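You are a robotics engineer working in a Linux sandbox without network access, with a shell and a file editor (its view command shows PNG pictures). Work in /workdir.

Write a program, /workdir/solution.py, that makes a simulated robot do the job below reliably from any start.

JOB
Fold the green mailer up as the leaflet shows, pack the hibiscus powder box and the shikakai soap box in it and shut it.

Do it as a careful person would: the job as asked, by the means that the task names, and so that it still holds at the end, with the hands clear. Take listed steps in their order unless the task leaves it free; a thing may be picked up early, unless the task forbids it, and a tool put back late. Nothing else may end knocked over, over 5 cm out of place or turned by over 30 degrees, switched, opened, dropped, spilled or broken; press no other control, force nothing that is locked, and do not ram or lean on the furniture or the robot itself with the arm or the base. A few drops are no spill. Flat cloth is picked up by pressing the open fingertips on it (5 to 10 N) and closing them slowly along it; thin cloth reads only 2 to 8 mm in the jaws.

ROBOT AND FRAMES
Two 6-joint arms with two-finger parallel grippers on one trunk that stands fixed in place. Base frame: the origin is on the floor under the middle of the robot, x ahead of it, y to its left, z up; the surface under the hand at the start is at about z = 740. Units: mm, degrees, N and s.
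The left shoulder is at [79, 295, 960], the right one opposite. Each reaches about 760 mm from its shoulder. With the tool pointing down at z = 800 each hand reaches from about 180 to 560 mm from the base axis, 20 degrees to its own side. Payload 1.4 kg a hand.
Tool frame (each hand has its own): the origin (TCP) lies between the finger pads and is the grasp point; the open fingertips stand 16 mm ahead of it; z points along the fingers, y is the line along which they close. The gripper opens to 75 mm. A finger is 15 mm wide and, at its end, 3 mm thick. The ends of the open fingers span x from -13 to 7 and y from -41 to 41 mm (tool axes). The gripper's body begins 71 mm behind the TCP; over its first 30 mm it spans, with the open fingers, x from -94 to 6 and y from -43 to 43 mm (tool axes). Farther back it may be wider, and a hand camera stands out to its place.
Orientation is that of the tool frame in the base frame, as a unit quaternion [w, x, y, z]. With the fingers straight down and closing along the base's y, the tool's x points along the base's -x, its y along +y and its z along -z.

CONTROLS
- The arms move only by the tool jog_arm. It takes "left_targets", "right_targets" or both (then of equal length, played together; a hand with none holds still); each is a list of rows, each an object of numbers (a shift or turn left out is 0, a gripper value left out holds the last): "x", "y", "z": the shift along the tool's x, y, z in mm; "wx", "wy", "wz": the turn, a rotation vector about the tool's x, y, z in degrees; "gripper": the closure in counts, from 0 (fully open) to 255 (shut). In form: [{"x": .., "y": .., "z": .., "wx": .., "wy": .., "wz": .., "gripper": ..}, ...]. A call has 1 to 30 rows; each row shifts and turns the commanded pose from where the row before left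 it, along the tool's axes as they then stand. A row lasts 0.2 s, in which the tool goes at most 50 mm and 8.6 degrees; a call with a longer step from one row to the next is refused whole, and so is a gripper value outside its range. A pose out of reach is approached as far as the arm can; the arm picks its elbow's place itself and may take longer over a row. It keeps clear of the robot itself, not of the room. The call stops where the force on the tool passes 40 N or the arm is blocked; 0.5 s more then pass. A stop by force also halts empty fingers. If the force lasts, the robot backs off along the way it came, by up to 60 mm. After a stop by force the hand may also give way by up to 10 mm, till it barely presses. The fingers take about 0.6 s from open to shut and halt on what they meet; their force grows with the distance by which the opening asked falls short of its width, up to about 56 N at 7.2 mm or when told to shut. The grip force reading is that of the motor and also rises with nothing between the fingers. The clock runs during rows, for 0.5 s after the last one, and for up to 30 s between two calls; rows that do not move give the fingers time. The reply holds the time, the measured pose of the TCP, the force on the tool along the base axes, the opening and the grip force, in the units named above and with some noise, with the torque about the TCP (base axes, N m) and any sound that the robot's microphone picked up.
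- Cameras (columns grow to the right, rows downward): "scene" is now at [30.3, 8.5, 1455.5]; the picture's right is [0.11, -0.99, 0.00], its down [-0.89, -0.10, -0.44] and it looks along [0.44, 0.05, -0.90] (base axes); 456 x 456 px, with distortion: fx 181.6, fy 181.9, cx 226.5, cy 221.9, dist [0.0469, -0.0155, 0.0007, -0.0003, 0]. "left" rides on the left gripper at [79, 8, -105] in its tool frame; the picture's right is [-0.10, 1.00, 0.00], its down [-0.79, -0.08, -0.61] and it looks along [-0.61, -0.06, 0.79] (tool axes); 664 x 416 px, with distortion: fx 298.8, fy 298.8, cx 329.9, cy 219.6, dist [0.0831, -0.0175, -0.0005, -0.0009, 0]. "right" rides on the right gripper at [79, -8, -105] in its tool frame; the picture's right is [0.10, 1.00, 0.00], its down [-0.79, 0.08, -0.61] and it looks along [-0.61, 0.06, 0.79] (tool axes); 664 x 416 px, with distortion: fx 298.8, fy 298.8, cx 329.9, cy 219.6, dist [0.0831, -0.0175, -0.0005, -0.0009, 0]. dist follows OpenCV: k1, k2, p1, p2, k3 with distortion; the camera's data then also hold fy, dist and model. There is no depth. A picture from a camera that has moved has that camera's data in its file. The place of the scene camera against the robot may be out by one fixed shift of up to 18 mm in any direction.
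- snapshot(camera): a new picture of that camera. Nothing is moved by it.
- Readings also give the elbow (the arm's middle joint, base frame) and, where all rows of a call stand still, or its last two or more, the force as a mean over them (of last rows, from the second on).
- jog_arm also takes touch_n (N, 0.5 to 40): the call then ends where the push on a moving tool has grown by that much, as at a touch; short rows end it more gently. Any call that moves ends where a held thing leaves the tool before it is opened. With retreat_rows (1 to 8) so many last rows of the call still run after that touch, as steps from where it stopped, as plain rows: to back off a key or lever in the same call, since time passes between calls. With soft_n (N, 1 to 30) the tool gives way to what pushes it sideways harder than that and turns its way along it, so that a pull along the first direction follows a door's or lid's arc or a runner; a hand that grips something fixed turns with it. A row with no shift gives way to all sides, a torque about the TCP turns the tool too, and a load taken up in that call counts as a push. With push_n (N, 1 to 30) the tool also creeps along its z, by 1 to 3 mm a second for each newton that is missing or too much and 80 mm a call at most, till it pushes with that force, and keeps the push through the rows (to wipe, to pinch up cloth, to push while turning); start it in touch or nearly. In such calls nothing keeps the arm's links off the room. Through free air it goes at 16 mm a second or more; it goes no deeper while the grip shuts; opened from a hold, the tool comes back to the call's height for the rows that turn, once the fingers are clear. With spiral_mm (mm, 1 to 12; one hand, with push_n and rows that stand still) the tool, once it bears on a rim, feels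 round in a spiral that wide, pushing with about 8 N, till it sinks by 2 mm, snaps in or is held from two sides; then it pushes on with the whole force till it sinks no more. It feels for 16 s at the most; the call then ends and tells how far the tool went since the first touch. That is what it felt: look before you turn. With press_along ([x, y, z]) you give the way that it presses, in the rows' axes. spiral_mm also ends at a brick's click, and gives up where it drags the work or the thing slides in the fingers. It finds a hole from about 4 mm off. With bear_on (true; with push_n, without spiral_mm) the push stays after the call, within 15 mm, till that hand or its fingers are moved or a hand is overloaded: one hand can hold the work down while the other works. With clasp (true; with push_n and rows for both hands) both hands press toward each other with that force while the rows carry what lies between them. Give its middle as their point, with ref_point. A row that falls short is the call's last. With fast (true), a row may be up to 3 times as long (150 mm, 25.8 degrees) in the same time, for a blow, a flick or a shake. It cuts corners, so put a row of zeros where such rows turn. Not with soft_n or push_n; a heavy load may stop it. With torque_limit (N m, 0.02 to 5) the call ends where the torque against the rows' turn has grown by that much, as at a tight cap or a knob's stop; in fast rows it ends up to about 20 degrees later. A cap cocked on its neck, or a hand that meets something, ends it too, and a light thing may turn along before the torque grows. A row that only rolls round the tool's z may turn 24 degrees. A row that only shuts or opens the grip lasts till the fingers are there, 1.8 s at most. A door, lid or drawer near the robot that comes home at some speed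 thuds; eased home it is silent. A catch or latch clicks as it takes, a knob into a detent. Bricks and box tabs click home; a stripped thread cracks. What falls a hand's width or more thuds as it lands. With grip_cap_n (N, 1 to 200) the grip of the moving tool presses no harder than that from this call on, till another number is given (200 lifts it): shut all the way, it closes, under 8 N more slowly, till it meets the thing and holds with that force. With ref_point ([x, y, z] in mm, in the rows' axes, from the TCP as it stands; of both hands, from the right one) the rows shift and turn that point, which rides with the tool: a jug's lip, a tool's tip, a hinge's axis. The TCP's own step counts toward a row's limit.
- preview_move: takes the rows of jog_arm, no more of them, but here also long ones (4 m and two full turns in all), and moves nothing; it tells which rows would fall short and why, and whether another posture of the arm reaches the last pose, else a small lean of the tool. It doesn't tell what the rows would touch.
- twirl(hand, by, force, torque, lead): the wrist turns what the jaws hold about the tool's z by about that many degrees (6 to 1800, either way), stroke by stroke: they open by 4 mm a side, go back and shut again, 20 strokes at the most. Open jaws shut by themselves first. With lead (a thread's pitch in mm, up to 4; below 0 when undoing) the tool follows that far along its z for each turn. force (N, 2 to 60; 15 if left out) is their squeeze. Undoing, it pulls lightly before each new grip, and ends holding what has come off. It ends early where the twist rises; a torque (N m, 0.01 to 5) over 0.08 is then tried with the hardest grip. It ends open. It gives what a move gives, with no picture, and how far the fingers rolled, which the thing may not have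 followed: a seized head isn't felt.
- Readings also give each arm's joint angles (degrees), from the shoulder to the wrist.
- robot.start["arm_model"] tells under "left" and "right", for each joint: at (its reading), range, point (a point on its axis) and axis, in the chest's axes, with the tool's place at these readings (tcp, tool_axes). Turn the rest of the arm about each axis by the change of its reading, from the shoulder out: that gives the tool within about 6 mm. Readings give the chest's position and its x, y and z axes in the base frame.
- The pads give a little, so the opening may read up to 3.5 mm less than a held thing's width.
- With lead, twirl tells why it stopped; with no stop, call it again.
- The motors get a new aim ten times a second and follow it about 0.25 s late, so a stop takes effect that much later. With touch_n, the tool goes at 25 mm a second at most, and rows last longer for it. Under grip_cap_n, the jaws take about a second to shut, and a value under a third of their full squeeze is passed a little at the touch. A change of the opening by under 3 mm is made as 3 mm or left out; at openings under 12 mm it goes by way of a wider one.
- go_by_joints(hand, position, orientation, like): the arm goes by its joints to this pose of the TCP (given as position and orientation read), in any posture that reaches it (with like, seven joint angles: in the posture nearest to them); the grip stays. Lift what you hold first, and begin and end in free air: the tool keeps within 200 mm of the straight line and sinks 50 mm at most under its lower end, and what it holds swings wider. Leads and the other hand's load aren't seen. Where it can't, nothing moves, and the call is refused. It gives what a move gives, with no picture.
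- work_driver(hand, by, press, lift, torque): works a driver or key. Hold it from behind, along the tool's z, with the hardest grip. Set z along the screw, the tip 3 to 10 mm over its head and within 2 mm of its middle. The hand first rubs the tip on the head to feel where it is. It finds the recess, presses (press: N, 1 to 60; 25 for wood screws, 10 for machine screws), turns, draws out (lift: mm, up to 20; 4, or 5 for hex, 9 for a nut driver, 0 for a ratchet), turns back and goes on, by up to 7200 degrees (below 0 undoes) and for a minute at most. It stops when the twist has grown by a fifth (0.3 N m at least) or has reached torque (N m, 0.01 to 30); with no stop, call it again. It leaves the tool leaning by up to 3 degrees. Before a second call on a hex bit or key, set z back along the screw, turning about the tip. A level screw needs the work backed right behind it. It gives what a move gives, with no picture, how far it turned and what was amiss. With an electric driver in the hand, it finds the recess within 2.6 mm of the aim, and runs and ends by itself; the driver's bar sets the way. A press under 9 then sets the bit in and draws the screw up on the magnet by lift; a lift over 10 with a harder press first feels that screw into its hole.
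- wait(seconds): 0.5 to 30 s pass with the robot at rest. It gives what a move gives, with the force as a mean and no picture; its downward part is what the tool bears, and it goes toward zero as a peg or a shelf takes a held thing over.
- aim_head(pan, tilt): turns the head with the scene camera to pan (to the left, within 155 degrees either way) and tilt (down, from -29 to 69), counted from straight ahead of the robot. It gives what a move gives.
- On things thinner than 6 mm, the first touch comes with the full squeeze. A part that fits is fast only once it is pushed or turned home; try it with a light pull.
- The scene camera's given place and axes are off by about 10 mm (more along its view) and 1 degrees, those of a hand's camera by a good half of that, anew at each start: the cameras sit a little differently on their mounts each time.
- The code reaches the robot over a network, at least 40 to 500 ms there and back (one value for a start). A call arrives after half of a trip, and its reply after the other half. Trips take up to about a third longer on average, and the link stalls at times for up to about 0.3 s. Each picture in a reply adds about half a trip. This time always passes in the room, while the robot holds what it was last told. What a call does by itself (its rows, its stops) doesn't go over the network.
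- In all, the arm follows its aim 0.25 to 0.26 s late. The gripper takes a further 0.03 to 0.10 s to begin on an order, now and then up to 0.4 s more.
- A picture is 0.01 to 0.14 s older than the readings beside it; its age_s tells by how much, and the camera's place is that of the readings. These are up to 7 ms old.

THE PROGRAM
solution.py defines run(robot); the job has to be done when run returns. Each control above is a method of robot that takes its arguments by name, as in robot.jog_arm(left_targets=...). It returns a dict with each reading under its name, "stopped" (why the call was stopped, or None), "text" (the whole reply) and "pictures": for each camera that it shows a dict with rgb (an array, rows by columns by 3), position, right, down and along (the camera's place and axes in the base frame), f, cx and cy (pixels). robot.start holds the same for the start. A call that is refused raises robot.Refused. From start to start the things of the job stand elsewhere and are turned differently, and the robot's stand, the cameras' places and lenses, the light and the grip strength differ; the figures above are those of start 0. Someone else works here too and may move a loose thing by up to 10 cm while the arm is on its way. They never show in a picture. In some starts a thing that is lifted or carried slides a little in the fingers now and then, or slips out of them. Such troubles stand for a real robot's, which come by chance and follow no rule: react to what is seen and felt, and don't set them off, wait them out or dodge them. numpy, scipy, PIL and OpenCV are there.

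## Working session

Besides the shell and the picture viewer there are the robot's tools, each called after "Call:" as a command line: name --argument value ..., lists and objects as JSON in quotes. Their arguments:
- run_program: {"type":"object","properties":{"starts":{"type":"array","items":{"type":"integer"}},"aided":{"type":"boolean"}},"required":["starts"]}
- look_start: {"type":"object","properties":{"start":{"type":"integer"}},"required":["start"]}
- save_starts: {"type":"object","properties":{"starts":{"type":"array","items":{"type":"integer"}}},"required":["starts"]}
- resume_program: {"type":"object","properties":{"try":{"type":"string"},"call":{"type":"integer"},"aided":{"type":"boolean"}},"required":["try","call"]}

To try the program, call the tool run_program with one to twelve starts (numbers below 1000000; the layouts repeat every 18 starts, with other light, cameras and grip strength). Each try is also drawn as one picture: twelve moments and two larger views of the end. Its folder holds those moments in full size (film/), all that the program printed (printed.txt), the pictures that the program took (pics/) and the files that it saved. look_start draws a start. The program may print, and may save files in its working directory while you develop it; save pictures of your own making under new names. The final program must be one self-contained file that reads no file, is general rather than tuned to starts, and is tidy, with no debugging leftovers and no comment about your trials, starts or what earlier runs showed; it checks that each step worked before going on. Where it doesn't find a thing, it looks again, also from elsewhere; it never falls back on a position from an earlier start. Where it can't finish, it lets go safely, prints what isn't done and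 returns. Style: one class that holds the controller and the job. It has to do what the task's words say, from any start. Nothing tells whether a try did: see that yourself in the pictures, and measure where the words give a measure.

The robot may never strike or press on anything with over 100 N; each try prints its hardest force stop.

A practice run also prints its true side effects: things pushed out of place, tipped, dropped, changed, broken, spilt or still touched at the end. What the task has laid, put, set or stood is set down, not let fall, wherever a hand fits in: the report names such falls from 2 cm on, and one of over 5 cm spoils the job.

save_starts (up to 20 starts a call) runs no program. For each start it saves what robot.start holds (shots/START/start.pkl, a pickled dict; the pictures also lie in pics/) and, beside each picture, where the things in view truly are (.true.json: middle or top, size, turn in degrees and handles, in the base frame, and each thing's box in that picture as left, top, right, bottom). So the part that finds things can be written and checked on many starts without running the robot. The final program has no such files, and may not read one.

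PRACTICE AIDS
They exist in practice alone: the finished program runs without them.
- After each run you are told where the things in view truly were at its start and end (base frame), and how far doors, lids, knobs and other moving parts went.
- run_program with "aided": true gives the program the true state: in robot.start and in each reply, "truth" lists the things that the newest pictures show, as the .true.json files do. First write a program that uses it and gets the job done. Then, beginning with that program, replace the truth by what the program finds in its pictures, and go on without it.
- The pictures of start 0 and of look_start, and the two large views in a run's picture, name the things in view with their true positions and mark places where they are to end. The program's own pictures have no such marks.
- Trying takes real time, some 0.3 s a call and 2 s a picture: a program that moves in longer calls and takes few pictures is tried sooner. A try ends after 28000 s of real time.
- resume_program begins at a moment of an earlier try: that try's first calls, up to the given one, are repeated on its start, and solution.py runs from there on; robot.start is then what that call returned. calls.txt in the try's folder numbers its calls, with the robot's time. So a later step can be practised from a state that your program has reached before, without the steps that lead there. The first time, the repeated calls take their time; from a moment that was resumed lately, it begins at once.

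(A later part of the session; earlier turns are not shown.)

```bash
cd /workdir; head -3 runs/112_start1025/calls.txt | cut -c1-200; awk 'NR>720' runs/112_start1025/calls.txt | cut -c1-60 | awk '{printf "%s | ", $0; if (NR%4==0) print ""}' | cut -c1-220 | head -100
```

```text
1 3.9 s jog_arm
2 7.8 s jog_arm
3 9.1 s aim_head
721 1766.4 s snapshot | 722 1768.4 s jog_arm | 723 1768.6 s snapshot | 724 1772.3 s jog_arm | 
725 1774.0 s jog_arm | 726 1774.3 s snapshot | 727 1776.7 s jog_arm | 728 1776.9 s snapshot | 
729 1779.7 s jog_arm | 730 1779.9 s snapshot | 731 1780.7 s snapshot | 732 1785.7 s jog_arm | 
733 1788.0 s jog_arm | 734 1792.1 s jog_arm | 735 1792.3 s snapshot | 736 1793.6 s jog_arm | 
737 1794.5 s jog_arm | 738 1795.4 s jog_arm | 739 1796.3 s jog_arm | 740 1798.1 s jog_arm | 
741 1799.6 s jog_arm | 742 1803.1 s jog_arm | 743 1805.9 s jog_arm | 744 1806.1 s snapshot | 
745 1812.2 s jog_arm | 746 1812.4 s snapshot | 747 1816.1 s jog_arm | 748 1816.3 s snapshot | 
749 1820.8 s jog_arm | 750 1821.0 s snapshot | 751 1824.9 s jog_arm | 752 1825.1 s snapshot | 
753 1828.9 s jog_arm | 754 1829.1 s snapshot | 755 1833.1 s jog_arm | 756 1836.6 s jog_arm | 
757 1840.3 s jog_arm | 758 1841.2 s go_by_joints | 759 1842.2 s go_by_joints | 760 1844.3 s jog_arm | 
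761 1844.5 s snapshot | 762 1846.3 s jog_arm | 763 1846.5 s snapshot | 764 1849.6 s jog_arm | 
765 1851.1 s jog_arm | 766 1851.3 s snapshot | 767 1854.4 s jog_arm | 768 1854.6 s snapshot | 
769 1857.5 s jog_arm | 770 1857.7 s snapshot | 771 1858.7 s snapshot | 772 1864.9 s jog_arm | 
773 1868.8 s jog_arm | 774 1869.0 s snapshot | 775 1870.3 s jog_arm | 776 1871.2 s jog_arm | 
777 1872.9 s jog_arm | 778 1874.5 s jog_arm | 779 1876.8 s jog_arm | 780 1879.5 s jog_arm | 
781 1882.3 s jog_arm | 782 1882.5 s snapshot | 783 1885.0 s jog_arm | 784 1885.2 s snapshot | 
785 1888.5 s jog_arm | 786 1890.7 s jog_arm | 787 1890.9 s snapshot | 788 1894.6 s jog_arm | 
789 1894.8 s snapshot | 790 1899.8 s jog_arm | 791 1900.0 s snapshot | 792 1904.0 s jog_arm | 
793 1908.5 s jog_arm | 794 1908.8 s snapshot | 795 1913.1 s jog_arm | 796 1913.3 s snapshot | 
797 1916.6 s jog_arm | 798 1916.8 s snapshot | 799 1922.1 s jog_arm | 800 1925.1 s jog_arm | 
801 1929.0 s jog_arm | 802 1929.2 s snapshot | 803 1930.5 s jog_arm | 804 1931.4 s jog_arm | 
805 1932.3 s jog_arm | 806 1934.0 s jog_arm | 807 1935.5 s jog_arm | 808 1938.7 s jog_arm | 
809 1941.8 s jog_arm | 810 1942.0 s snapshot | 811 1944.3 s jog_arm | 812 1944.5 s snapshot | 
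813 1950.6 s jog_arm | 814 1950.8 s snapshot | 815 1956.3 s jog_arm | 816 1956.5 s snapshot | 
817 1963.8 s jog_arm | 818 1964.0 s snapshot | 819 1967.1 s jog_arm | 820 1967.3 s snapshot | 
821 1971.5 s jog_arm | 822 1975.0 s jog_arm | 823 1978.7 s jog_arm | 824 1979.6 s go_by_joints | 
825 1980.5 s go_by_joints | 826 1983.3 s jog_arm | 827 1983.5 s snapshot | 828 1985.2 s jog_arm | 
829 1985.4 s snapshot | 830 1988.8 s jog_arm | 831 1990.3 s jog_arm | 832 1990.5 s snapshot | 
833 1994.7 s jog_arm | 834 1994.9 s snapshot | 835 1997.8 s jog_arm | 836 1998.0 s snapshot | 
837 1999.2 s snapshot | 838 2003.5 s jog_arm | 839 2006.2 s jog_arm | 840 2010.1 s jog_arm | 
841 2010.3 s snapshot | 842 2011.6 s jog_arm | 843 2012.5 s jog_arm | 844 2013.4 s jog_arm | 
845 2014.3 s jog_arm | 846 2016.1 s jog_arm | 847 2017.6 s jog_arm | 848 2020.7 s jog_arm | 
849 2023.3 s jog_arm | 850 2023.5 s snapshot | 851 2026.2 s jog_arm | 852 2026.4 s snapshot | 
853 2030.0 s jog_arm | 854 2030.2 s snapshot | 855 2035.9 s jog_arm | 856 2036.1 s snapshot | 
857 2042.0 s jog_arm | 858 2042.2 s snapshot | 859 2045.3 s jog_arm | 860 2045.5 s snapshot | 
861 2050.2 s jog_arm | 862 2053.8 s jog_arm | 863 2057.5 s jog_arm | 864 2058.4 s go_by_joints | 
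865 2059.3 s go_by_joints | 866 2062.7 s jog_arm | 867 2062.9 s snapshot | 868 2065.2 s jog_arm | 
869 2065.4 s snapshot | 870 2069.5 s jog_arm | 871 2071.7 s jog_arm | 872 2071.9 s snapshot | 
873 2077.1 s jog_arm | 874 2077.3 s snapshot | 875 2079.9 s jog_arm | 876 2080.1 s snapshot | 
877 2081.5 s snapshot | 878 2089.2 s jog_arm | 879 2094.0 s jog_arm | 880 2094.2 s snapshot | 
881 2095.4 s jog_arm | 882 2096.3 s jog_arm | 883 2097.3 s jog_arm | 884 2098.2 s jog_arm | 
885 2099.9 s jog_arm | 886 2101.6 s jog_arm | 887 2103.9 s jog_arm | 888 2106.7 s jog_arm | 
889 2109.8 s jog_arm | 890 2112.0 s jog_arm | 891 2112.2 s snapshot | 892 2113.9 s jog_arm | 
893 2114.1 s snapshot | 894 2117.6 s jog_arm | 895 2119.1 s jog_arm | 896 2119.3 s snapshot | 
897 2123.5 s jog_arm | 898 2123.7 s snapshot | 899 2125.8 s jog_arm | 900 2126.1 s snapshot | 
901 2130.5 s jog_arm | 902 2132.2 s jog_arm | 903 2136.2 s jog_arm | 904 2136.4 s snapshot | 
905 2137.7 s jog_arm | 906 2138.6 s jog_arm | 907 2139.5 s jog_arm | 908 2140.4 s jog_arm | 
909 2142.1 s jog_arm | 910 2143.6 s jog_arm | 911 2146.4 s jog_arm | 912 2150.4 s jog_arm | 
913 2150.6 s snapshot | 914 2154.8 s jog_arm | 915 2155.0 s snapshot | 916 2159.5 s jog_arm | 
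917 2159.7 s snapshot | 918 2164.9 s jog_arm | 919 2165.1 s snapshot | 920 2170.6 s jog_arm | 
921 2170.8 s snapshot | 922 2173.3 s jog_arm | 923 2173.5 s snapshot | 924 2178.1 s jog_arm | 
925 2181.6 s jog_arm | 926 2185.3 s jog_arm | 927 2186.3 s go_by_joints | 928 2187.2 s go_by_joints | 
929 2190.2 s jog_arm | 930 2190.4 s snapshot | 931 2192.9 s jog_arm | 932 2193.1 s snapshot | 
933 2197.2 s jog_arm | 934 2199.6 s jog_arm | 935 2199.8 s snapshot | 936 2204.3 s jog_arm | 
937 2204.5 s snapshot | 938 2207.7 s jog_arm | 939 2207.9 s snapshot | 940 2209.1 s snapshot | 
941 2213.5 s jog_arm | 942 2216.3 s jog_arm | 943 2220.2 s jog_arm | 944 2220.4 s snapshot | 
945 2221.7 s jog_arm | 946 2222.6 s jog_arm | 947 2224.3 s jog_arm | 948 2225.8 s jog_arm | 
949 2228.6 s jog_arm | 950 2231.3 s jog_arm | 951 2231.5 s snapshot | 952 2234.1 s jog_arm | 
953 2234.3 s snapshot | 954 2239.2 s jog_arm | 955 2239.4 s snapshot | 956 2241.9 s jog_arm | 
957 2242.2 s snapshot | 958 2247.1 s jog_arm | 959 2247.3 s snapshot | 960 2249.4 s jog_arm | 
961 2249.6 s snapshot | 962 2253.6 s jog_arm | 963 2257.1 s jog_arm | 964 2260.8 s jog_arm | 
965 2261.8 s go_by_joints | 966 2262.7 s go_by_joints | 967 2266.1 s jog_arm | 968 2266.3 s snapshot | 
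969 2270.0 s jog_arm | 970 2271.7 s jog_arm | 971 2271.9 s snapshot | 972 2274.7 s jog_arm | 
973 2274.9 s snapshot | 974 2279.6 s jog_arm | 975 2279.8 s snapshot | 976 2281.9 s jog_arm | 
977 2282.1 s snapshot | 978 2283.6 s snapshot | 979 2290.8 s jog_arm | 980 2297.6 s jog_arm | 
981 2297.8 s snapshot | 982 2299.1 s jog_arm | 983 2300.0 s jog_arm | 984 2300.9 s jog_arm | 
985 2302.6 s jog_arm | 986 2304.2 s jog_arm | 987 2306.5 s jog_arm | 988 2309.2 s jog_arm | 
989 2313.4 s jog_arm | 990 2313.6 s snapshot | 991 2318.6 s jog_arm | 992 2318.8 s snapshot | 
993 2323.9 s jog_arm | 994 2325.6 s jog_arm | 995 2325.8 s snapshot | 996 2329.7 s jog_arm | 
997 2329.9 s snapshot | 998 2332.3 s jog_arm | 999 2332.5 s snapshot | 1000 2337.4 s jog_arm | 
1001 2339.3 s jog_arm | 1002 2343.2 s jog_arm | 1003 2343.4 s snapshot | 1004 2344.7 s jog_arm | 
1005 2345.6 s jog_arm | 1006 2346.5 s jog_arm | 1007 2347.5 s jog_arm | 1008 2349.2 s jog_arm | 
1009 2350.7 s jog_arm | 1010 2353.0 s jog_arm | 1011 2356.8 s jog_arm | 1012 2357.0 s snapshot | 
1013 2360.6 s jog_arm | 1014 2360.8 s snapshot | 1015 2364.4 s jog_arm | 1016 2364.6 s snapshot | 
1017 2368.4 s jog_arm | 1018 2368.6 s snapshot | 1019 2375.5 s jog_arm | 1020 2375.7 s snapshot | 
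1021 2379.3 s jog_arm | 1022 2379.5 s snapshot | 1023 2384.5 s jog_arm | 1024 2388.0 s jog_arm | 
1025 2391.8 s jog_arm | 1026 2392.7 s go_by_joints | 1027 2393.6 s go_by_joints | 1028 2398.1 s jog_arm | 
1029 2398.3 s snapshot | 1030 2403.0 s jog_arm | 1031 2404.6 s jog_arm | 1032 2404.8 s snapshot | 
1033 2407.3 s jog_arm | 1034 2407.5 s snapshot | 1035 2411.8 s jog_arm | 1036 2412.0 s snapshot | 
1037 2413.7 s jog_arm | 1038 2413.9 s snapshot | 1039 2415.4 s snapshot | 1040 2419.4 s jog_arm | 
1041 2420.7 s jog_arm | 1042 2424.6 s jog_arm | 1043 2424.8 s snapshot | 1044 2426.1 s jog_arm | 
1045 2427.0 s jog_arm | 1046 2427.9 s jog_arm | 1047 2428.8 s jog_arm | 1048 2430.6 s jog_arm | 
1049 2432.1 s jog_arm | 1050 2434.4 s jog_arm | 1051 2437.2 s jog_arm | 1052 2437.4 s snapshot | 
1053 2439.5 s jog_arm | 1054 2439.7 s snapshot | 1055 2442.6 s jog_arm | 1056 2442.8 s snapshot | 
1057 2448.3 s jog_arm | 1058 2448.6 s snapshot | 1059 2452.2 s jog_arm | 1060 2452.4 s snapshot | 
1061 2456.2 s jog_arm | 1062 2456.4 s snapshot | 1063 2461.4 s jog_arm | 1064 2465.0 s jog_arm | 
1065 2468.9 s jog_arm | 1066 2469.8 s go_by_joints | 1067 2470.7 s go_by_joints | 1068 2474.9 s jog_arm | 
1069 2475.1 s snapshot | 1070 2477.1 s jog_arm | 1071 2477.3 s snapshot | 1072 2482.8 s jog_arm | 
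1073 2484.5 s jog_arm | 1074 2484.7 s snapshot | 1075 2488.0 s jog_arm | 1076 2488.2 s snapshot | 
1077 2490.3 s jog_arm | 1078 2490.5 s snapshot | 1079 2493.9 s jog_arm | 1080 2495.8 s jog_arm | 
1081 2496.7 s go_by_joints | 1082 2497.7 s go_by_joints | 
```

```bash
cd /workdir; ls runs/112_start1025/pics | tail -300 | grep png | tr '\n' ' ' | cut -c1-3000; cat src/c_control.py
```

```text
460_left.png 462_right.png 463_scene.png 466_scene.png 474_left.png 476_right.png 480_scene.png 489_left.png 491_left.png 505_left.png 507_left.png 522_left.png 524_left.png 550_left.png 552_right.png 553_scene.png 556_scene.png 565_left.png 567_right.png 571_left.png 573_scene.png 574_left.png 584_scene.png 596_scene.png 598_left.png 600_right.png 603_scene.png 605_left.png 607_right.png 608_scene.png 612_left.png 614_scene.png 616_left.png 618_scene.png 620_left.png 622_scene.png 624_right.png 627_scene.png 628_left.png 629_scene.png 637_scene.png 648_scene.png 650_left.png 652_right.png 655_scene.png 657_left.png 659_right.png 662_scene.png 664_left.png 666_right.png 667_scene.png 671_scene.png 680_right.png 682_right.png 694_right.png 696_right.png 715_left.png 717_right.png 720_scene.png 722_left.png 724_right.png 727_scene.png 729_left.png 731_right.png 732_scene.png 736_scene.png 745_left.png 747_left.png 749_left.png 751_left.png 753_left.png 755_left.png 762_left.png 764_right.png 767_scene.png 769_left.png 771_right.png 772_scene.png 776_scene.png 785_left.png 787_left.png 789_left.png 791_left.png 793_left.png 795_left.png 802_left.png 804_right.png 807_scene.png 809_left.png 811_right.png 812_scene.png 815_scene.png 823_left.png 825_right.png 828_scene.png 830_left.png 832_right.png 835_scene.png 837_left.png 839_right.png 843_scene.png 851_left.png 853_left.png 855_left.png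 857_left.png 859_left.png 861_left.png 868_left.png 870_right.png 873_scene.png 875_left.png 877_right.png 878_scene.png 882_scene.png 891_left.png 893_left.png 895_left.png 897_left.png 899_left.png 901_left.png 908_left.png 910_right.png 913_scene.png 915_left.png 917_right.png 918_scene.png 921_scene.png 932_left.png 934_right.png 937_scene.png 939_left.png 941_right.png 945_scene.png 954_left.png 956_left.png 958_left.png 960_left.png 962_left.png 964_left.png 971_left.png 973_right.png 976_scene.png 978_left.png 980_right.png 981_scene.png 985_scene.png 992_left.png 994_left.png 996_left.png 998_left.png 


# ---------------------------------------------------------------------------------- control

# A waypoint in the mailer's frame: the tool's point (tool frame) is to be at place and to put force
# and torque (N mm) on what it touches; opening sets the jaws; folds is how the card then stands.
Way = namedtuple('Way', 'place tool force point opening torque folds',
                 defaults=(np.zeros(3), TIP, None, np.zeros(3), {}))
# The same without the mirror, as a rehearsal notes it; without a tcp the hand goes to rest.
Moment = namedtuple('Moment', 'hand tcp tool place force torque opening angles', defaults=[None] * 7)
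Variant = namedtuple('Variant', 'flip worker action box', defaults=[None])
Stage = namedtuple('Stage', 'title done folds variants')

REST = np.array([5, -24, 110, 78, 90, 0.0])                # joint angles of an arm that is drawn in
RESTING_HAND = {hand: [(chain.tool, chain.tcp + chain.tool @ centre, np.array(half)) for centre, half in (
    ((-35, 0, -22), (42, 20, 38)), ((4, 0, -130), (102, 46, 70)))]
    for hand, chain in ((hand, forward(hand, REST)) for hand in SIDE)}
TALLEST_THING = TABLE + 280
WALL_FITTINGS = 22                                        # frames and sills may stand out of a wall so far
POSE_STEP = np.array([20, 20, 7.5])
POSES = np.mgrid[220:641:20, -360:281:20, -180:180:7.5].transpose(1, 2, 3, 0)
AMPLE, HOPELESS = 14.0, -6.0                              # leeway, in degrees or in steps of 2 mm
GRABS = np.array([(194, 0), (-194, 0), (105, 186), (-105, 186), (0, 257), (0, 30),
                  (116, 88), (-116, 88), (116, -88), (-116, -88)], float)
PAD_CENTRE = np.array([0, 0, 10.0])
PACKING_LEAN, BOX_LEANS = 31, (0, 16, 31, 45, -16)
LID_HINGE = np.array([0, 57, 64.4])
NOWHERE = np.full(MAP_POINTS.shape[:2], -100.0)          # an empty zone
EAR_IN, STANDING, TUCKED = 81, 80, 66                     # degrees of an ear, a side and the lid
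ATTEMPTS = 8
SIDE_SHAPES = [(90, 82, 98)] + [(outer, top, inner) for outer in range(4, 70, 8)
                                for top, inner in ((0, 12), (15, 25), (28, 48), (39, 70), (50, 65))]


class Setback(Exception):
    """A step did not go as it should."""


def at_poses(field, poses):
    """Interpolates a field that is given on POSES."""
    index = (poses - POSES[0, 0, 0]) / POSE_STEP
    index[..., :2] = np.clip(index[..., :2], 0, np.array(field.shape[:2]) - 1)
    return map_coordinates(field, np.moveaxis(index, -1, 0), order=1, mode='grid-wrap')


def pose_gap(poses, other):
    """How far poses are from another one; a degree counts as 2.5 mm."""
    return np.hypot(norm((poses - other)[..., :2]), 2.5 * wrap((poses - other)[..., 2]))


def nearness(poses, others):
    return sum(np.exp(-np.square(pose_gap(poses, other) / 35)) for other in others)


def intrusion(zone, name, poses):
    """How far a box at each pose reaches into a zone."""
    outline = np.array([(x, y, 0) for x, y in product((-0.5, 0, 0.5), repeat=2)]) * BOXES[name]
    return on_map(zone, placed(outline, poses)).max(-1)


def dragged(poses, grabs, pulls):
    """Where the flat blank gets to when a fingertip on it at grabs is drawn by pulls (base frame)."""
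    def rotated(yaw, v):
        c, s = cos_sin(yaw)
        return np.stack([c * v[..., 0] - s * v[..., 1], s * v[..., 0] + c * v[..., 1]], -1)

    yaw, lever = poses[..., 2], grabs - [0, 65]
    for _ in range(5):
        arm = rotated(yaw, lever)
        moment = arm[..., 0] * pulls[..., 1] - arm[..., 1] * pulls[..., 0]
        yaw = yaw + np.degrees(0.138 * moment / (17000 + norm(lever)**2))
    finger = poses[..., :2] + rotated(poses[..., 2], grabs)
    return np.concatenate([finger + 0.9 * pulls - rotated(yaw, grabs), yaw[..., None]], -1), finger


def blend(a, b, share):
    return a @ from_vector(share * to_vector(a.T @ b))


def heading(direction):
    return np.degrees(np.arctan2(direction[1], direction[0]))


def leaning(lean, toward=0):
    """Fingers down, but pointing lean degrees toward a heading; the camera trails."""
    return spin(Z, toward) @ spin(Y, -lean) @ DOWN


def along_side(angle, lean):
    """Fingers pointing inward along a side wall that stands at an angle, leaning toward the lid."""
    return spin(Y, 90 - angle) @ leaning(lean, 90)


def low_corner(tool, y=0):
    """The lower corner of a fingertip that is y from the middle, in the tool frame."""
    return TIP + [-5.5 * np.sign(round(tool[2, 0], 2)), y, 0]


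def astride(name, angles, at, azimuth, tilt=0, off=0, **more):
    """Fingers on either face of a panel, come in from an azimuth of the flat blank."""
    out = spin(Z, azimuth) @ X
    across = np.cross(out, Z)
    tool = panel_frames(angles)[name][0] @ spin(across, tilt) @ pointing(-out, across)
    return Way(on_card(name, angles, *at, off), tool, folds=angles, **more)


def side_angles(outer, top, inner):
    return {'outerR': outer, 'topR': top, 'innerR': inner}


def sided(action, flip):
    """An action on one side of the mailer, done by the hand of that side."""
    return Variant(flip, 'right' if flip > 0 else 'left', action)


class MailerJob:
    """Drives the robot through the job.

    Steps are written for the mailer's right side, with one hand as the worker and the other as its
    helper; flip = -1 mirrors them. While script is a list they are only rehearsed into it.
    """

    def __init__(self, robot):
        self.robot, self.reading = robot, robot.start
        self.random = np.random.default_rng(0)
        self.errors = {hand: ERROR_MEAN for hand in SIDE}
        self.aim = {hand: self.measured(hand) for hand in SIDE}
        self.bias = {hand: np.zeros(3) for hand in SIDE}
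        self.jaws = {hand: FULL_OPENING for hand in SIDE}
        self.goal = {}
        self.holding = set()
        self.loose_grip = False                           # the jaws only wedge the card, so they may seem empty
        self.load = {hand: None for hand in SIDE}
        self.clicks = 0
        self.flip, self.worker, self.script = 1, 'right', None
        self.pose, self.angles = None, {name: 0.0 for name in FOLDS}
        self.moving, self.clicked = (), set()
        self.boxes, self.packed, self.stuck = {}, set(), set()
        self.failed_at, self.snags = [], []               # poses of the mailer where a stage or a pull failed
        self.room, self.scene_camera, self.wood, self.later_zones = None, None, {}, {}

    # ------------------------------------------------------------------------ readings, frames

    def call(self, control, **arguments):
        try:
            self.reading = getattr(self.robot, control)(**arguments)
        except self.robot.Refused as refusal:
            raise Setback(f'{control} was refused: {refusal}') from None
        self.clicks += sum(line.count('click') for line in self.reading['text'].splitlines()
                           if line.startswith('heard'))
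        short = max((float(amount) for amounts in re.findall(r'short by ([\d.]+) mm and ([\d.]+)', self.reading['text'])
                     for amount in amounts), default=0)
        if self.reading['stopped'] or short > 5:
            self.aim.update({hand: self.measured(hand) for hand in SIDE
                             if self.reading['stopped'] or hand + '_targets' in arguments})
            raise Setback(self.reading['stopped'] or 'a move fell short')

    def measured(self, hand):
        w, x, y, z = self.reading[hand + '_orientation']
        return np.array(self.reading[hand + '_position'], float), Rotation.from_quat([x, y, z, w]).as_matrix()

    def joints(self, hand):
        return inverse(hand, *self.measured(hand))[0]

    def opening(self, hand, rehearsed):
        return self.reading[hand + '_opening'] if self.script is None else rehearsed

    def require(self, condition, trouble):
        if self.script is None and not condition:
            raise Setback(trouble)

    def whim(self):
        """A random merit that grows with a stage's failures, so that a bad choice is not made again and again."""
        return 2 * len(self.failed_at) * self.random.random()

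    @property
    def helper(self):
        return OTHER[self.worker]

    def mirrored(self, angles):
        """Folds as the steps see them, and back."""
        swap = {'R': 'L', 'L': 'R'} if self.flip < 0 else {}
        return {name[:-1] + swap.get(name[-1], name[-1]): angle for name, angle in angles.items()}

    def fold(self, name):
        return self.mirrored(self.angles)[name]

    def expect(self, folds):
        self.angles = {**self.angles, **self.mirrored(folds)}

    def moment(self, hand, way):
        across = np.array([self.flip, 1, 1])
        return Moment(hand, (way.place - way.tool @ way.point) * across,
                      way.tool * across[:, None] * [1, self.flip, 1], way.place * across,
                      way.force * across, way.torque * across * self.flip, self.jaws[hand], self.angles)

    def from_base(self, place, tool):
        """A place and an orientation of the base frame as the steps see them."""
        yaw, centre = on_table(self.pose)
        across = np.array([self.flip, 1, 1])
        return (place - centre) @ yaw * across, yaw.T @ tool * across[:, None] * [1, self.flip, 1]

    def reached(self, hand):
        """Where the working point of the hand's last waypoint really is."""
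        if self.script is not None:
            return self.goal[hand].place
        tcp, tool = self.from_base(*true_pose(hand, self.errors[hand], self.joints(hand)))
        return tcp + tool @ self.goal[hand].point

    # --------------------------------------------------------------------------------- moving

    def postures(self, moment, poses):
        """Joint readings for a moment, their margin, and the command that also gives its force.

        The joints are springs, so a force is a deflection.
        """
        yaw, centre = on_table(poses)
        q, margin = readings_for(moment.hand, self.errors[moment.hand], centre + yaw @ moment.tcp,
                                 yaw @ moment.tool)
        chain = forward(moment.hand, q)
        load = joint_torques(chain, chain.tcp + yaw @ (moment.place - moment.tcp), yaw @ moment.force,
                             yaw @ moment.torque)
        return q, margin, q + np.degrees(load / STIFFNESS)

    def joints_for(self, hand, way):
        _, margin, command = self.postures(self.moment(hand, way), self.pose)
        self.require(margin > HOPELESS, 'a pose is out of reach')
        return np.clip(command, LIMITS[:, 0] + 1, LIMITS[:, 1] - 1)

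    def note(self, hand, way):
        self.goal[hand] = way
        self.expect(way.folds)
        if way.opening is not None:
            self.jaws[hand] = float(np.clip(way.opening, 0, FULL_OPENING))
            if way.opening > 12:
                self.holding.discard(hand)
        if self.script is not None:
            self.script.append(self.moment(hand, way))

    def play(self, hand, rows, cap=None):
        """Sends rows of (TCP, orientation, opening or None), given as the readings would be."""
        options, targets, aims, sources = {} if cap is None else {'grip_cap_n': cap}, [], [self.aim[hand]], []
        for source, (tcp, tool, opening) in enumerate(rows):
            shift, turn = tcp - aims[-1][0], to_vector(aims[-1][1].T @ tool)
            count = int(max(norm(shift) / 48, norm(turn) / 8.4)) + 1
            for _ in range(count):
                last_tcp, last_tool = aims[-1]
                step = np.r_[shift @ last_tool, turn] / count
                targets.append(dict(zip(('x', 'y', 'z', 'wx', 'wy', 'wz'), step.tolist())))
                if opening is not None:
                    targets[-1]['gripper'] = round(255 * (1 - opening / FULL_OPENING))
                aims.append((last_tcp + shift / count, last_tool @ from_vector(turn / count)))
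                sources.append(source)
        for first in range(0, len(targets), 30):
            try:
                self.call('jog_arm', **{hand + '_targets': targets[first:first + 30]}, **options)
            except Setback as setback:
                lost = re.search(r'row (\d+).*held thing', str(setback))
                if not (lost and self.loose_grip):
                    raise
                return self.play(hand, rows[sources[first + int(lost[1]) - 1]:], cap)
            self.aim[hand] = aims[min(first + 30, len(targets))]

    def rows_to(self, hand, start, way, step, turn):
        chain = forward(hand, self.joints_for(hand, way))
        shift = chain.tcp + self.bias[hand] - start[0]
        count = max(1, int(np.ceil(max(norm(shift) / step, norm(to_vector(start[1].T @ chain.tool)) / turn))))
        opening = None if way.opening is None else self.jaws[hand]
        return [(start[0] + shift * share, blend(start[1], chain.tool, share), opening)
                for share in np.arange(1, count + 1) / count]

    def move(self, hand, *ways, step=30, turn=8, cap=None):
        """Straight through waypoints, at most step (mm) and turn (degrees) a row."""
        rows = []
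        for way in ways:
            self.note(hand, way)
            if self.script is None:
                rows += self.rows_to(hand, rows[-1] if rows else self.aim[hand], way, step, turn)
        self.play(hand, rows, cap)

    def grip(self, hand, opening, rows=3, cap=200):
        self.move(hand, *[self.goal[hand]._replace(opening=opening)] * rows, cap=cap)

    def settle(self, hand, tolerance=0.8, tries=3):
        """In free air: takes out what friction and weight leave between command and hand."""
        for _ in range(tries):
            miss = self.goal[hand].place - self.reached(hand)
            if norm(miss) < tolerance:
                break
            self.require(norm(miss) < 35, 'the hand is held up by something')
            self.bias[hand] = self.bias[hand] + 0.9 * spin(Z, self.pose[2]) @ (miss * [self.flip, 1, 1])
            self.move(hand, self.goal[hand])

    def dwell(self, seconds):
        if self.script is None:
            for left in range(seconds, 0, -30):
                self.call('wait', seconds=min(left, 30))

    def balls(self, hand, q, opening):
        tcp, tool = true_pose(hand, self.errors[hand], q)
        return arm_balls(forward(hand, q)._replace(tcp=tcp, tool=tool), opening)

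    def room_gap(self, balls, radii):
        things = np.hypot(np.maximum(on_map(self.room.things, balls), 0), np.maximum(balls[..., 2] - TALLEST_THING, 0))
        walls = on_map(self.room.bounds, balls) - np.interp(balls[..., 2] - TABLE, [60, 140], [0, WALL_FITTINGS])
        return (np.minimum(things, walls) - radii).min(-1)

    def clearance(self, hand, q, opening, without=()):
        """The room that an arm and its load have at joint readings q (one a row).

        without may name boxes, the 'mailer' and the 'table'.
        """
        balls, radii = self.balls(hand, q, opening), RADII
        if self.load[hand] is not None:
            tcp, tool = true_pose(hand, self.errors[hand], q)
            balls = np.concatenate([balls, tcp[:, None] + self.load[hand] @ np.swapaxes(tool, 1, 2)], 1)
            radii = np.r_[RADII, np.full(len(self.load[hand]), 10)]
        solids = [(spin(Z, pose[2]), np.r_[pose[:2], TABLE + BOXES[name][2] / 2], BOXES[name] / 2)
                  for name, pose in self.boxes.items() if name not in {*without, *self.packed}]
        if 'mailer' not in without:
            solids += panel_cuboids(placed_frames(self.pose, self.angles))
        other = self.balls(OTHER[hand], self.joints(OTHER[hand]), self.jaws[OTHER[hand]])
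        gap = cuboid_gap(balls, solids + TRUNK)
        gap = np.minimum(gap, (cdist(balls.reshape(-1, 3), other) - RADII).min(1).reshape(gap.shape) - 15)
        if 'table' not in without:
            gap = np.minimum(gap, balls[..., 2] - TABLE)
        return np.minimum((gap - radii).min(1), self.room_gap(balls, radii))

    def detours(self, hand, ends):
        """Postures to fly by: the ends drawn back, raised and set upright, and some high ones."""
        tcps, tools = [], []
        for q in ends:
            chain = forward(hand, q)
            upright = np.degrees(np.arccos(np.clip(-chain.tool[2, 2], -1, 1))) * unit(np.cross(chain.tool[:, 2], -Z))
            inward = unit((ARM_BASE[hand] - chain.tcp) * [1, 1, 0])
            for back, up, near, share in ((45, 0, 0, 0), (100, 0, 0, 0), (0, 50, 0, 0), (0, 120, 0, 0),
                                          (40, 70, 0, 0.3), (0, 130, 50, 0.5), (0, 60, 70, 0),
                                          (0, 200, 30, 0.5), (0, 200, 110, 0.8)):
                tcps.append(chain.tcp - back * chain.tool[:, 2] + up * Z + near * inward)
                tools.append(from_vector(share * upright) @ chain.tool)
        q, margin = inverse(hand, np.array(tcps), np.array(tools))
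        spread = self.random.uniform([-20, -10, 70, 20, 60, -100], [60, 45, 130, 80, 120, 100], (24, 6))
        return np.r_[q[margin > 2], spread, [REST]]

    def route(self, hand, start, end, opening):
        """Joint readings along a path that keeps clear of everything, and the room at each."""
        nodes = np.r_[[start, end], self.detours(hand, (start, end))]
        gaps = self.clearance(hand, nodes, opening)
        keep = (gaps > min(15, *gaps[:2]) - 1) | (np.arange(len(nodes)) < 2)
        nodes, gaps = nodes[keep], gaps[keep]
        balls = self.balls(hand, nodes, opening)[:, ::3]
        length = np.maximum(norm(balls[:, None] - balls).max(-1), 2 * abs(nodes[:, None] - nodes).max(-1))
        cost, legs = length + 40, {}
        while True:
            before, path = dijkstra(cost, indices=0, return_predecessors=True)[1], [1]
            while path[0] != 0:
                path.insert(0, before[path[0]])
            unseen = [leg for leg in zip(path, path[1:]) if leg not in legs]
            if not unseen:
                break
            for a, b in unseen:
                q = np.linspace(nodes[a], nodes[b], int(length[a, b] / 14) + 2)[1:]
                gap = self.clearance(hand, q, opening)
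                away = norm(self.balls(hand, q, opening)[:, None, ::3] - balls[:2]).max(-1)
                wanted = np.minimum(32, (gaps[:2] - 3 + 0.25 * away).min(1))
                legs[a, b] = q, gap
                cost[a, b] += np.sum(np.square(np.maximum(wanted - gap, 0)) + 500 * (gap < min(3, *gaps[:2]) - 3))
        legs = [legs[leg] for leg in zip(path, path[1:])]
        least = min(3, *gaps[:2]) - 6 - 2 * min(len(self.failed_at), 3)
        self.require(min(gap.min() for _, gap in legs) > least, 'there is no free way for the arm')
        return legs

    def travel(self, hand, end, opening=None):
        """Flies to a posture, the slower the less room there is."""
        other = OTHER[hand]
        between = cdist(self.balls(hand, end, FULL_OPENING), self.balls(other, self.joints(other), FULL_OPENING))
        if other not in self.holding and (between - RADII - RADII[:, None]).min() < 40:
            self.rest(other)
        start = inverse(hand, *self.aim[hand])[0]
        width = max(self.reading[hand + '_opening'], opening or 0)
        rows, last = [], self.aim[hand]
        for postures, gaps in self.route(hand, start, end, width):
            fine = np.linspace(start, postures[-1], 4 * len(postures) + 1)[1:]
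            chain, start = forward(hand, fine), postures[-1]
            for i, (tcp, tool, gap) in enumerate(zip(chain.tcp, chain.tool, np.repeat(gaps, 4))):
                pace = np.clip(gap / 50, 0.4, 1)
                shift, turn = norm(tcp - last[0]), norm(to_vector(last[1].T @ tool))
                if i == len(fine) - 1 or shift > 40 * pace or turn > 6.3 * pace + 0.4:
                    rows.append((tcp, tool, None))
                    last = tcp, tool
            if gaps[-1] < 60:
                rows.append(rows[-1])
        if opening is not None:
            rows[len(rows) // 3] = rows[len(rows) // 3][:2] + (opening,)
            self.jaws[hand] = opening
        self.bias[hand] = np.zeros(3)
        self.play(hand, rows, cap=200 if self.load[hand] is None else None)

    def fly(self, hand, way):
        self.note(hand, way)
        if self.script is None:
            self.travel(hand, self.joints_for(hand, way), None if way.opening is None else self.jaws[hand])

    def rest(self, *hands):
        for hand in hands:
            if self.script is not None:
                self.script.append(Moment(hand))
            elif abs(inverse(hand, *self.aim[hand])[0] - REST).max() > 1:
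                self.travel(hand, REST, 0)
                if not self.holding and norm(self.measured(hand)[0] - self.aim[hand][0]) > 6:
                    self.anchor(hand)

    def approach(self, hand, hover, *near):
        """Flies to hover, makes sure that the mailer is still there, and comes to rest nearer by."""
        self.fly(hand, hover)
        if self.script is None and not self.holding:
            self.require(not self.mailer_moved(), 'the mailer was moved')
        if near:
            self.move(hand, *near)
            self.settle(hand)

    def lift_off(self, hand, height):
        place, tool = self.reached(hand), self.goal[hand].tool
        self.move(hand, Way(place + 5 * Z, tool), Way(place + height * Z, tool))
        self.holding.discard(hand)

    def pinch(self, hand, way, cap=200):
        self.move(hand, way._replace(opening=0), way, way, way, step=6, cap=cap)
        self.holding.add(hand)
        self.check_card(hand)

    def check_card(self, hand):
        self.require(1.0 < self.opening(hand, CARD) < 12, 'the card is not in the jaws')

    def withdraw(self, hand):
        """Lets go of whatever the hand has and draws it out, along its fingers if it can."""
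        q = self.joints(hand)
        self.holding.discard(hand)
        tcp, tool = self.measured(hand)
        opening = self.reading[hand + '_opening']
        if self.load[hand] is None and (self.drawn_in(hand) or self.clearance(hand, q[None], opening)[0] > 15):
            return
        self.load[hand] = None
        self.jaws[hand] = min(max(opening + 12, 30), FULL_OPENING) if opening > 1 else 0
        rows = [(self.aim[hand][0] + (tcp - self.aim[hand][0]) * share, blend(self.aim[hand][1], tool, share), None)
                for share in (0.25, 0.5, 0.75, 1)] + [(tcp, tool, self.jaws[hand])] * 3
        directions = unit([-tool[:, 2], Z * 0.4 - tool[:, 2], Z - tool[:, 2], Z])
        postures, margin = inverse(hand, tcp + 60 * directions, np.array([tool] * 4))
        merit = np.minimum(self.clearance(hand, postures, self.jaws[hand]), 25) + 5 * np.minimum(margin, 0)
        direction = directions[np.argmax(merit - 3 * np.arange(4))]
        self.play(hand, rows + [(tcp + direction * d, tool, None) for d in range(10, 61, 10)], cap=200)

    def recover(self):
        """Brings both hands clear and gives the arms a known command again."""
        self.loose_grip = False
        for attempt, hand in product(range(5), sorted(SIDE, key=lambda hand: hand in self.holding)):
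            with suppress(Setback):
                if attempt < 3:
                    self.withdraw(hand)
                self.rest(hand)
        for hand in SIDE:
            with suppress(Setback):
                self.anchor(hand)

    def drawn_in(self, hand):
        return abs(self.joints(hand) - REST).max() < 20

    def anchor(self, hand):
        """Sets a resting arm's command outright, as rows are relative and one that fell short leaves it off."""
        if self.drawn_in(hand):
            chain = forward(hand, REST)
            self.call('go_by_joints', hand=hand, position=chain.tcp.tolist(),
                      orientation=np.roll(Rotation.from_matrix(chain.tool).as_quat(), 1).tolist())
            self.aim[hand] = chain.tcp, chain.tool
```

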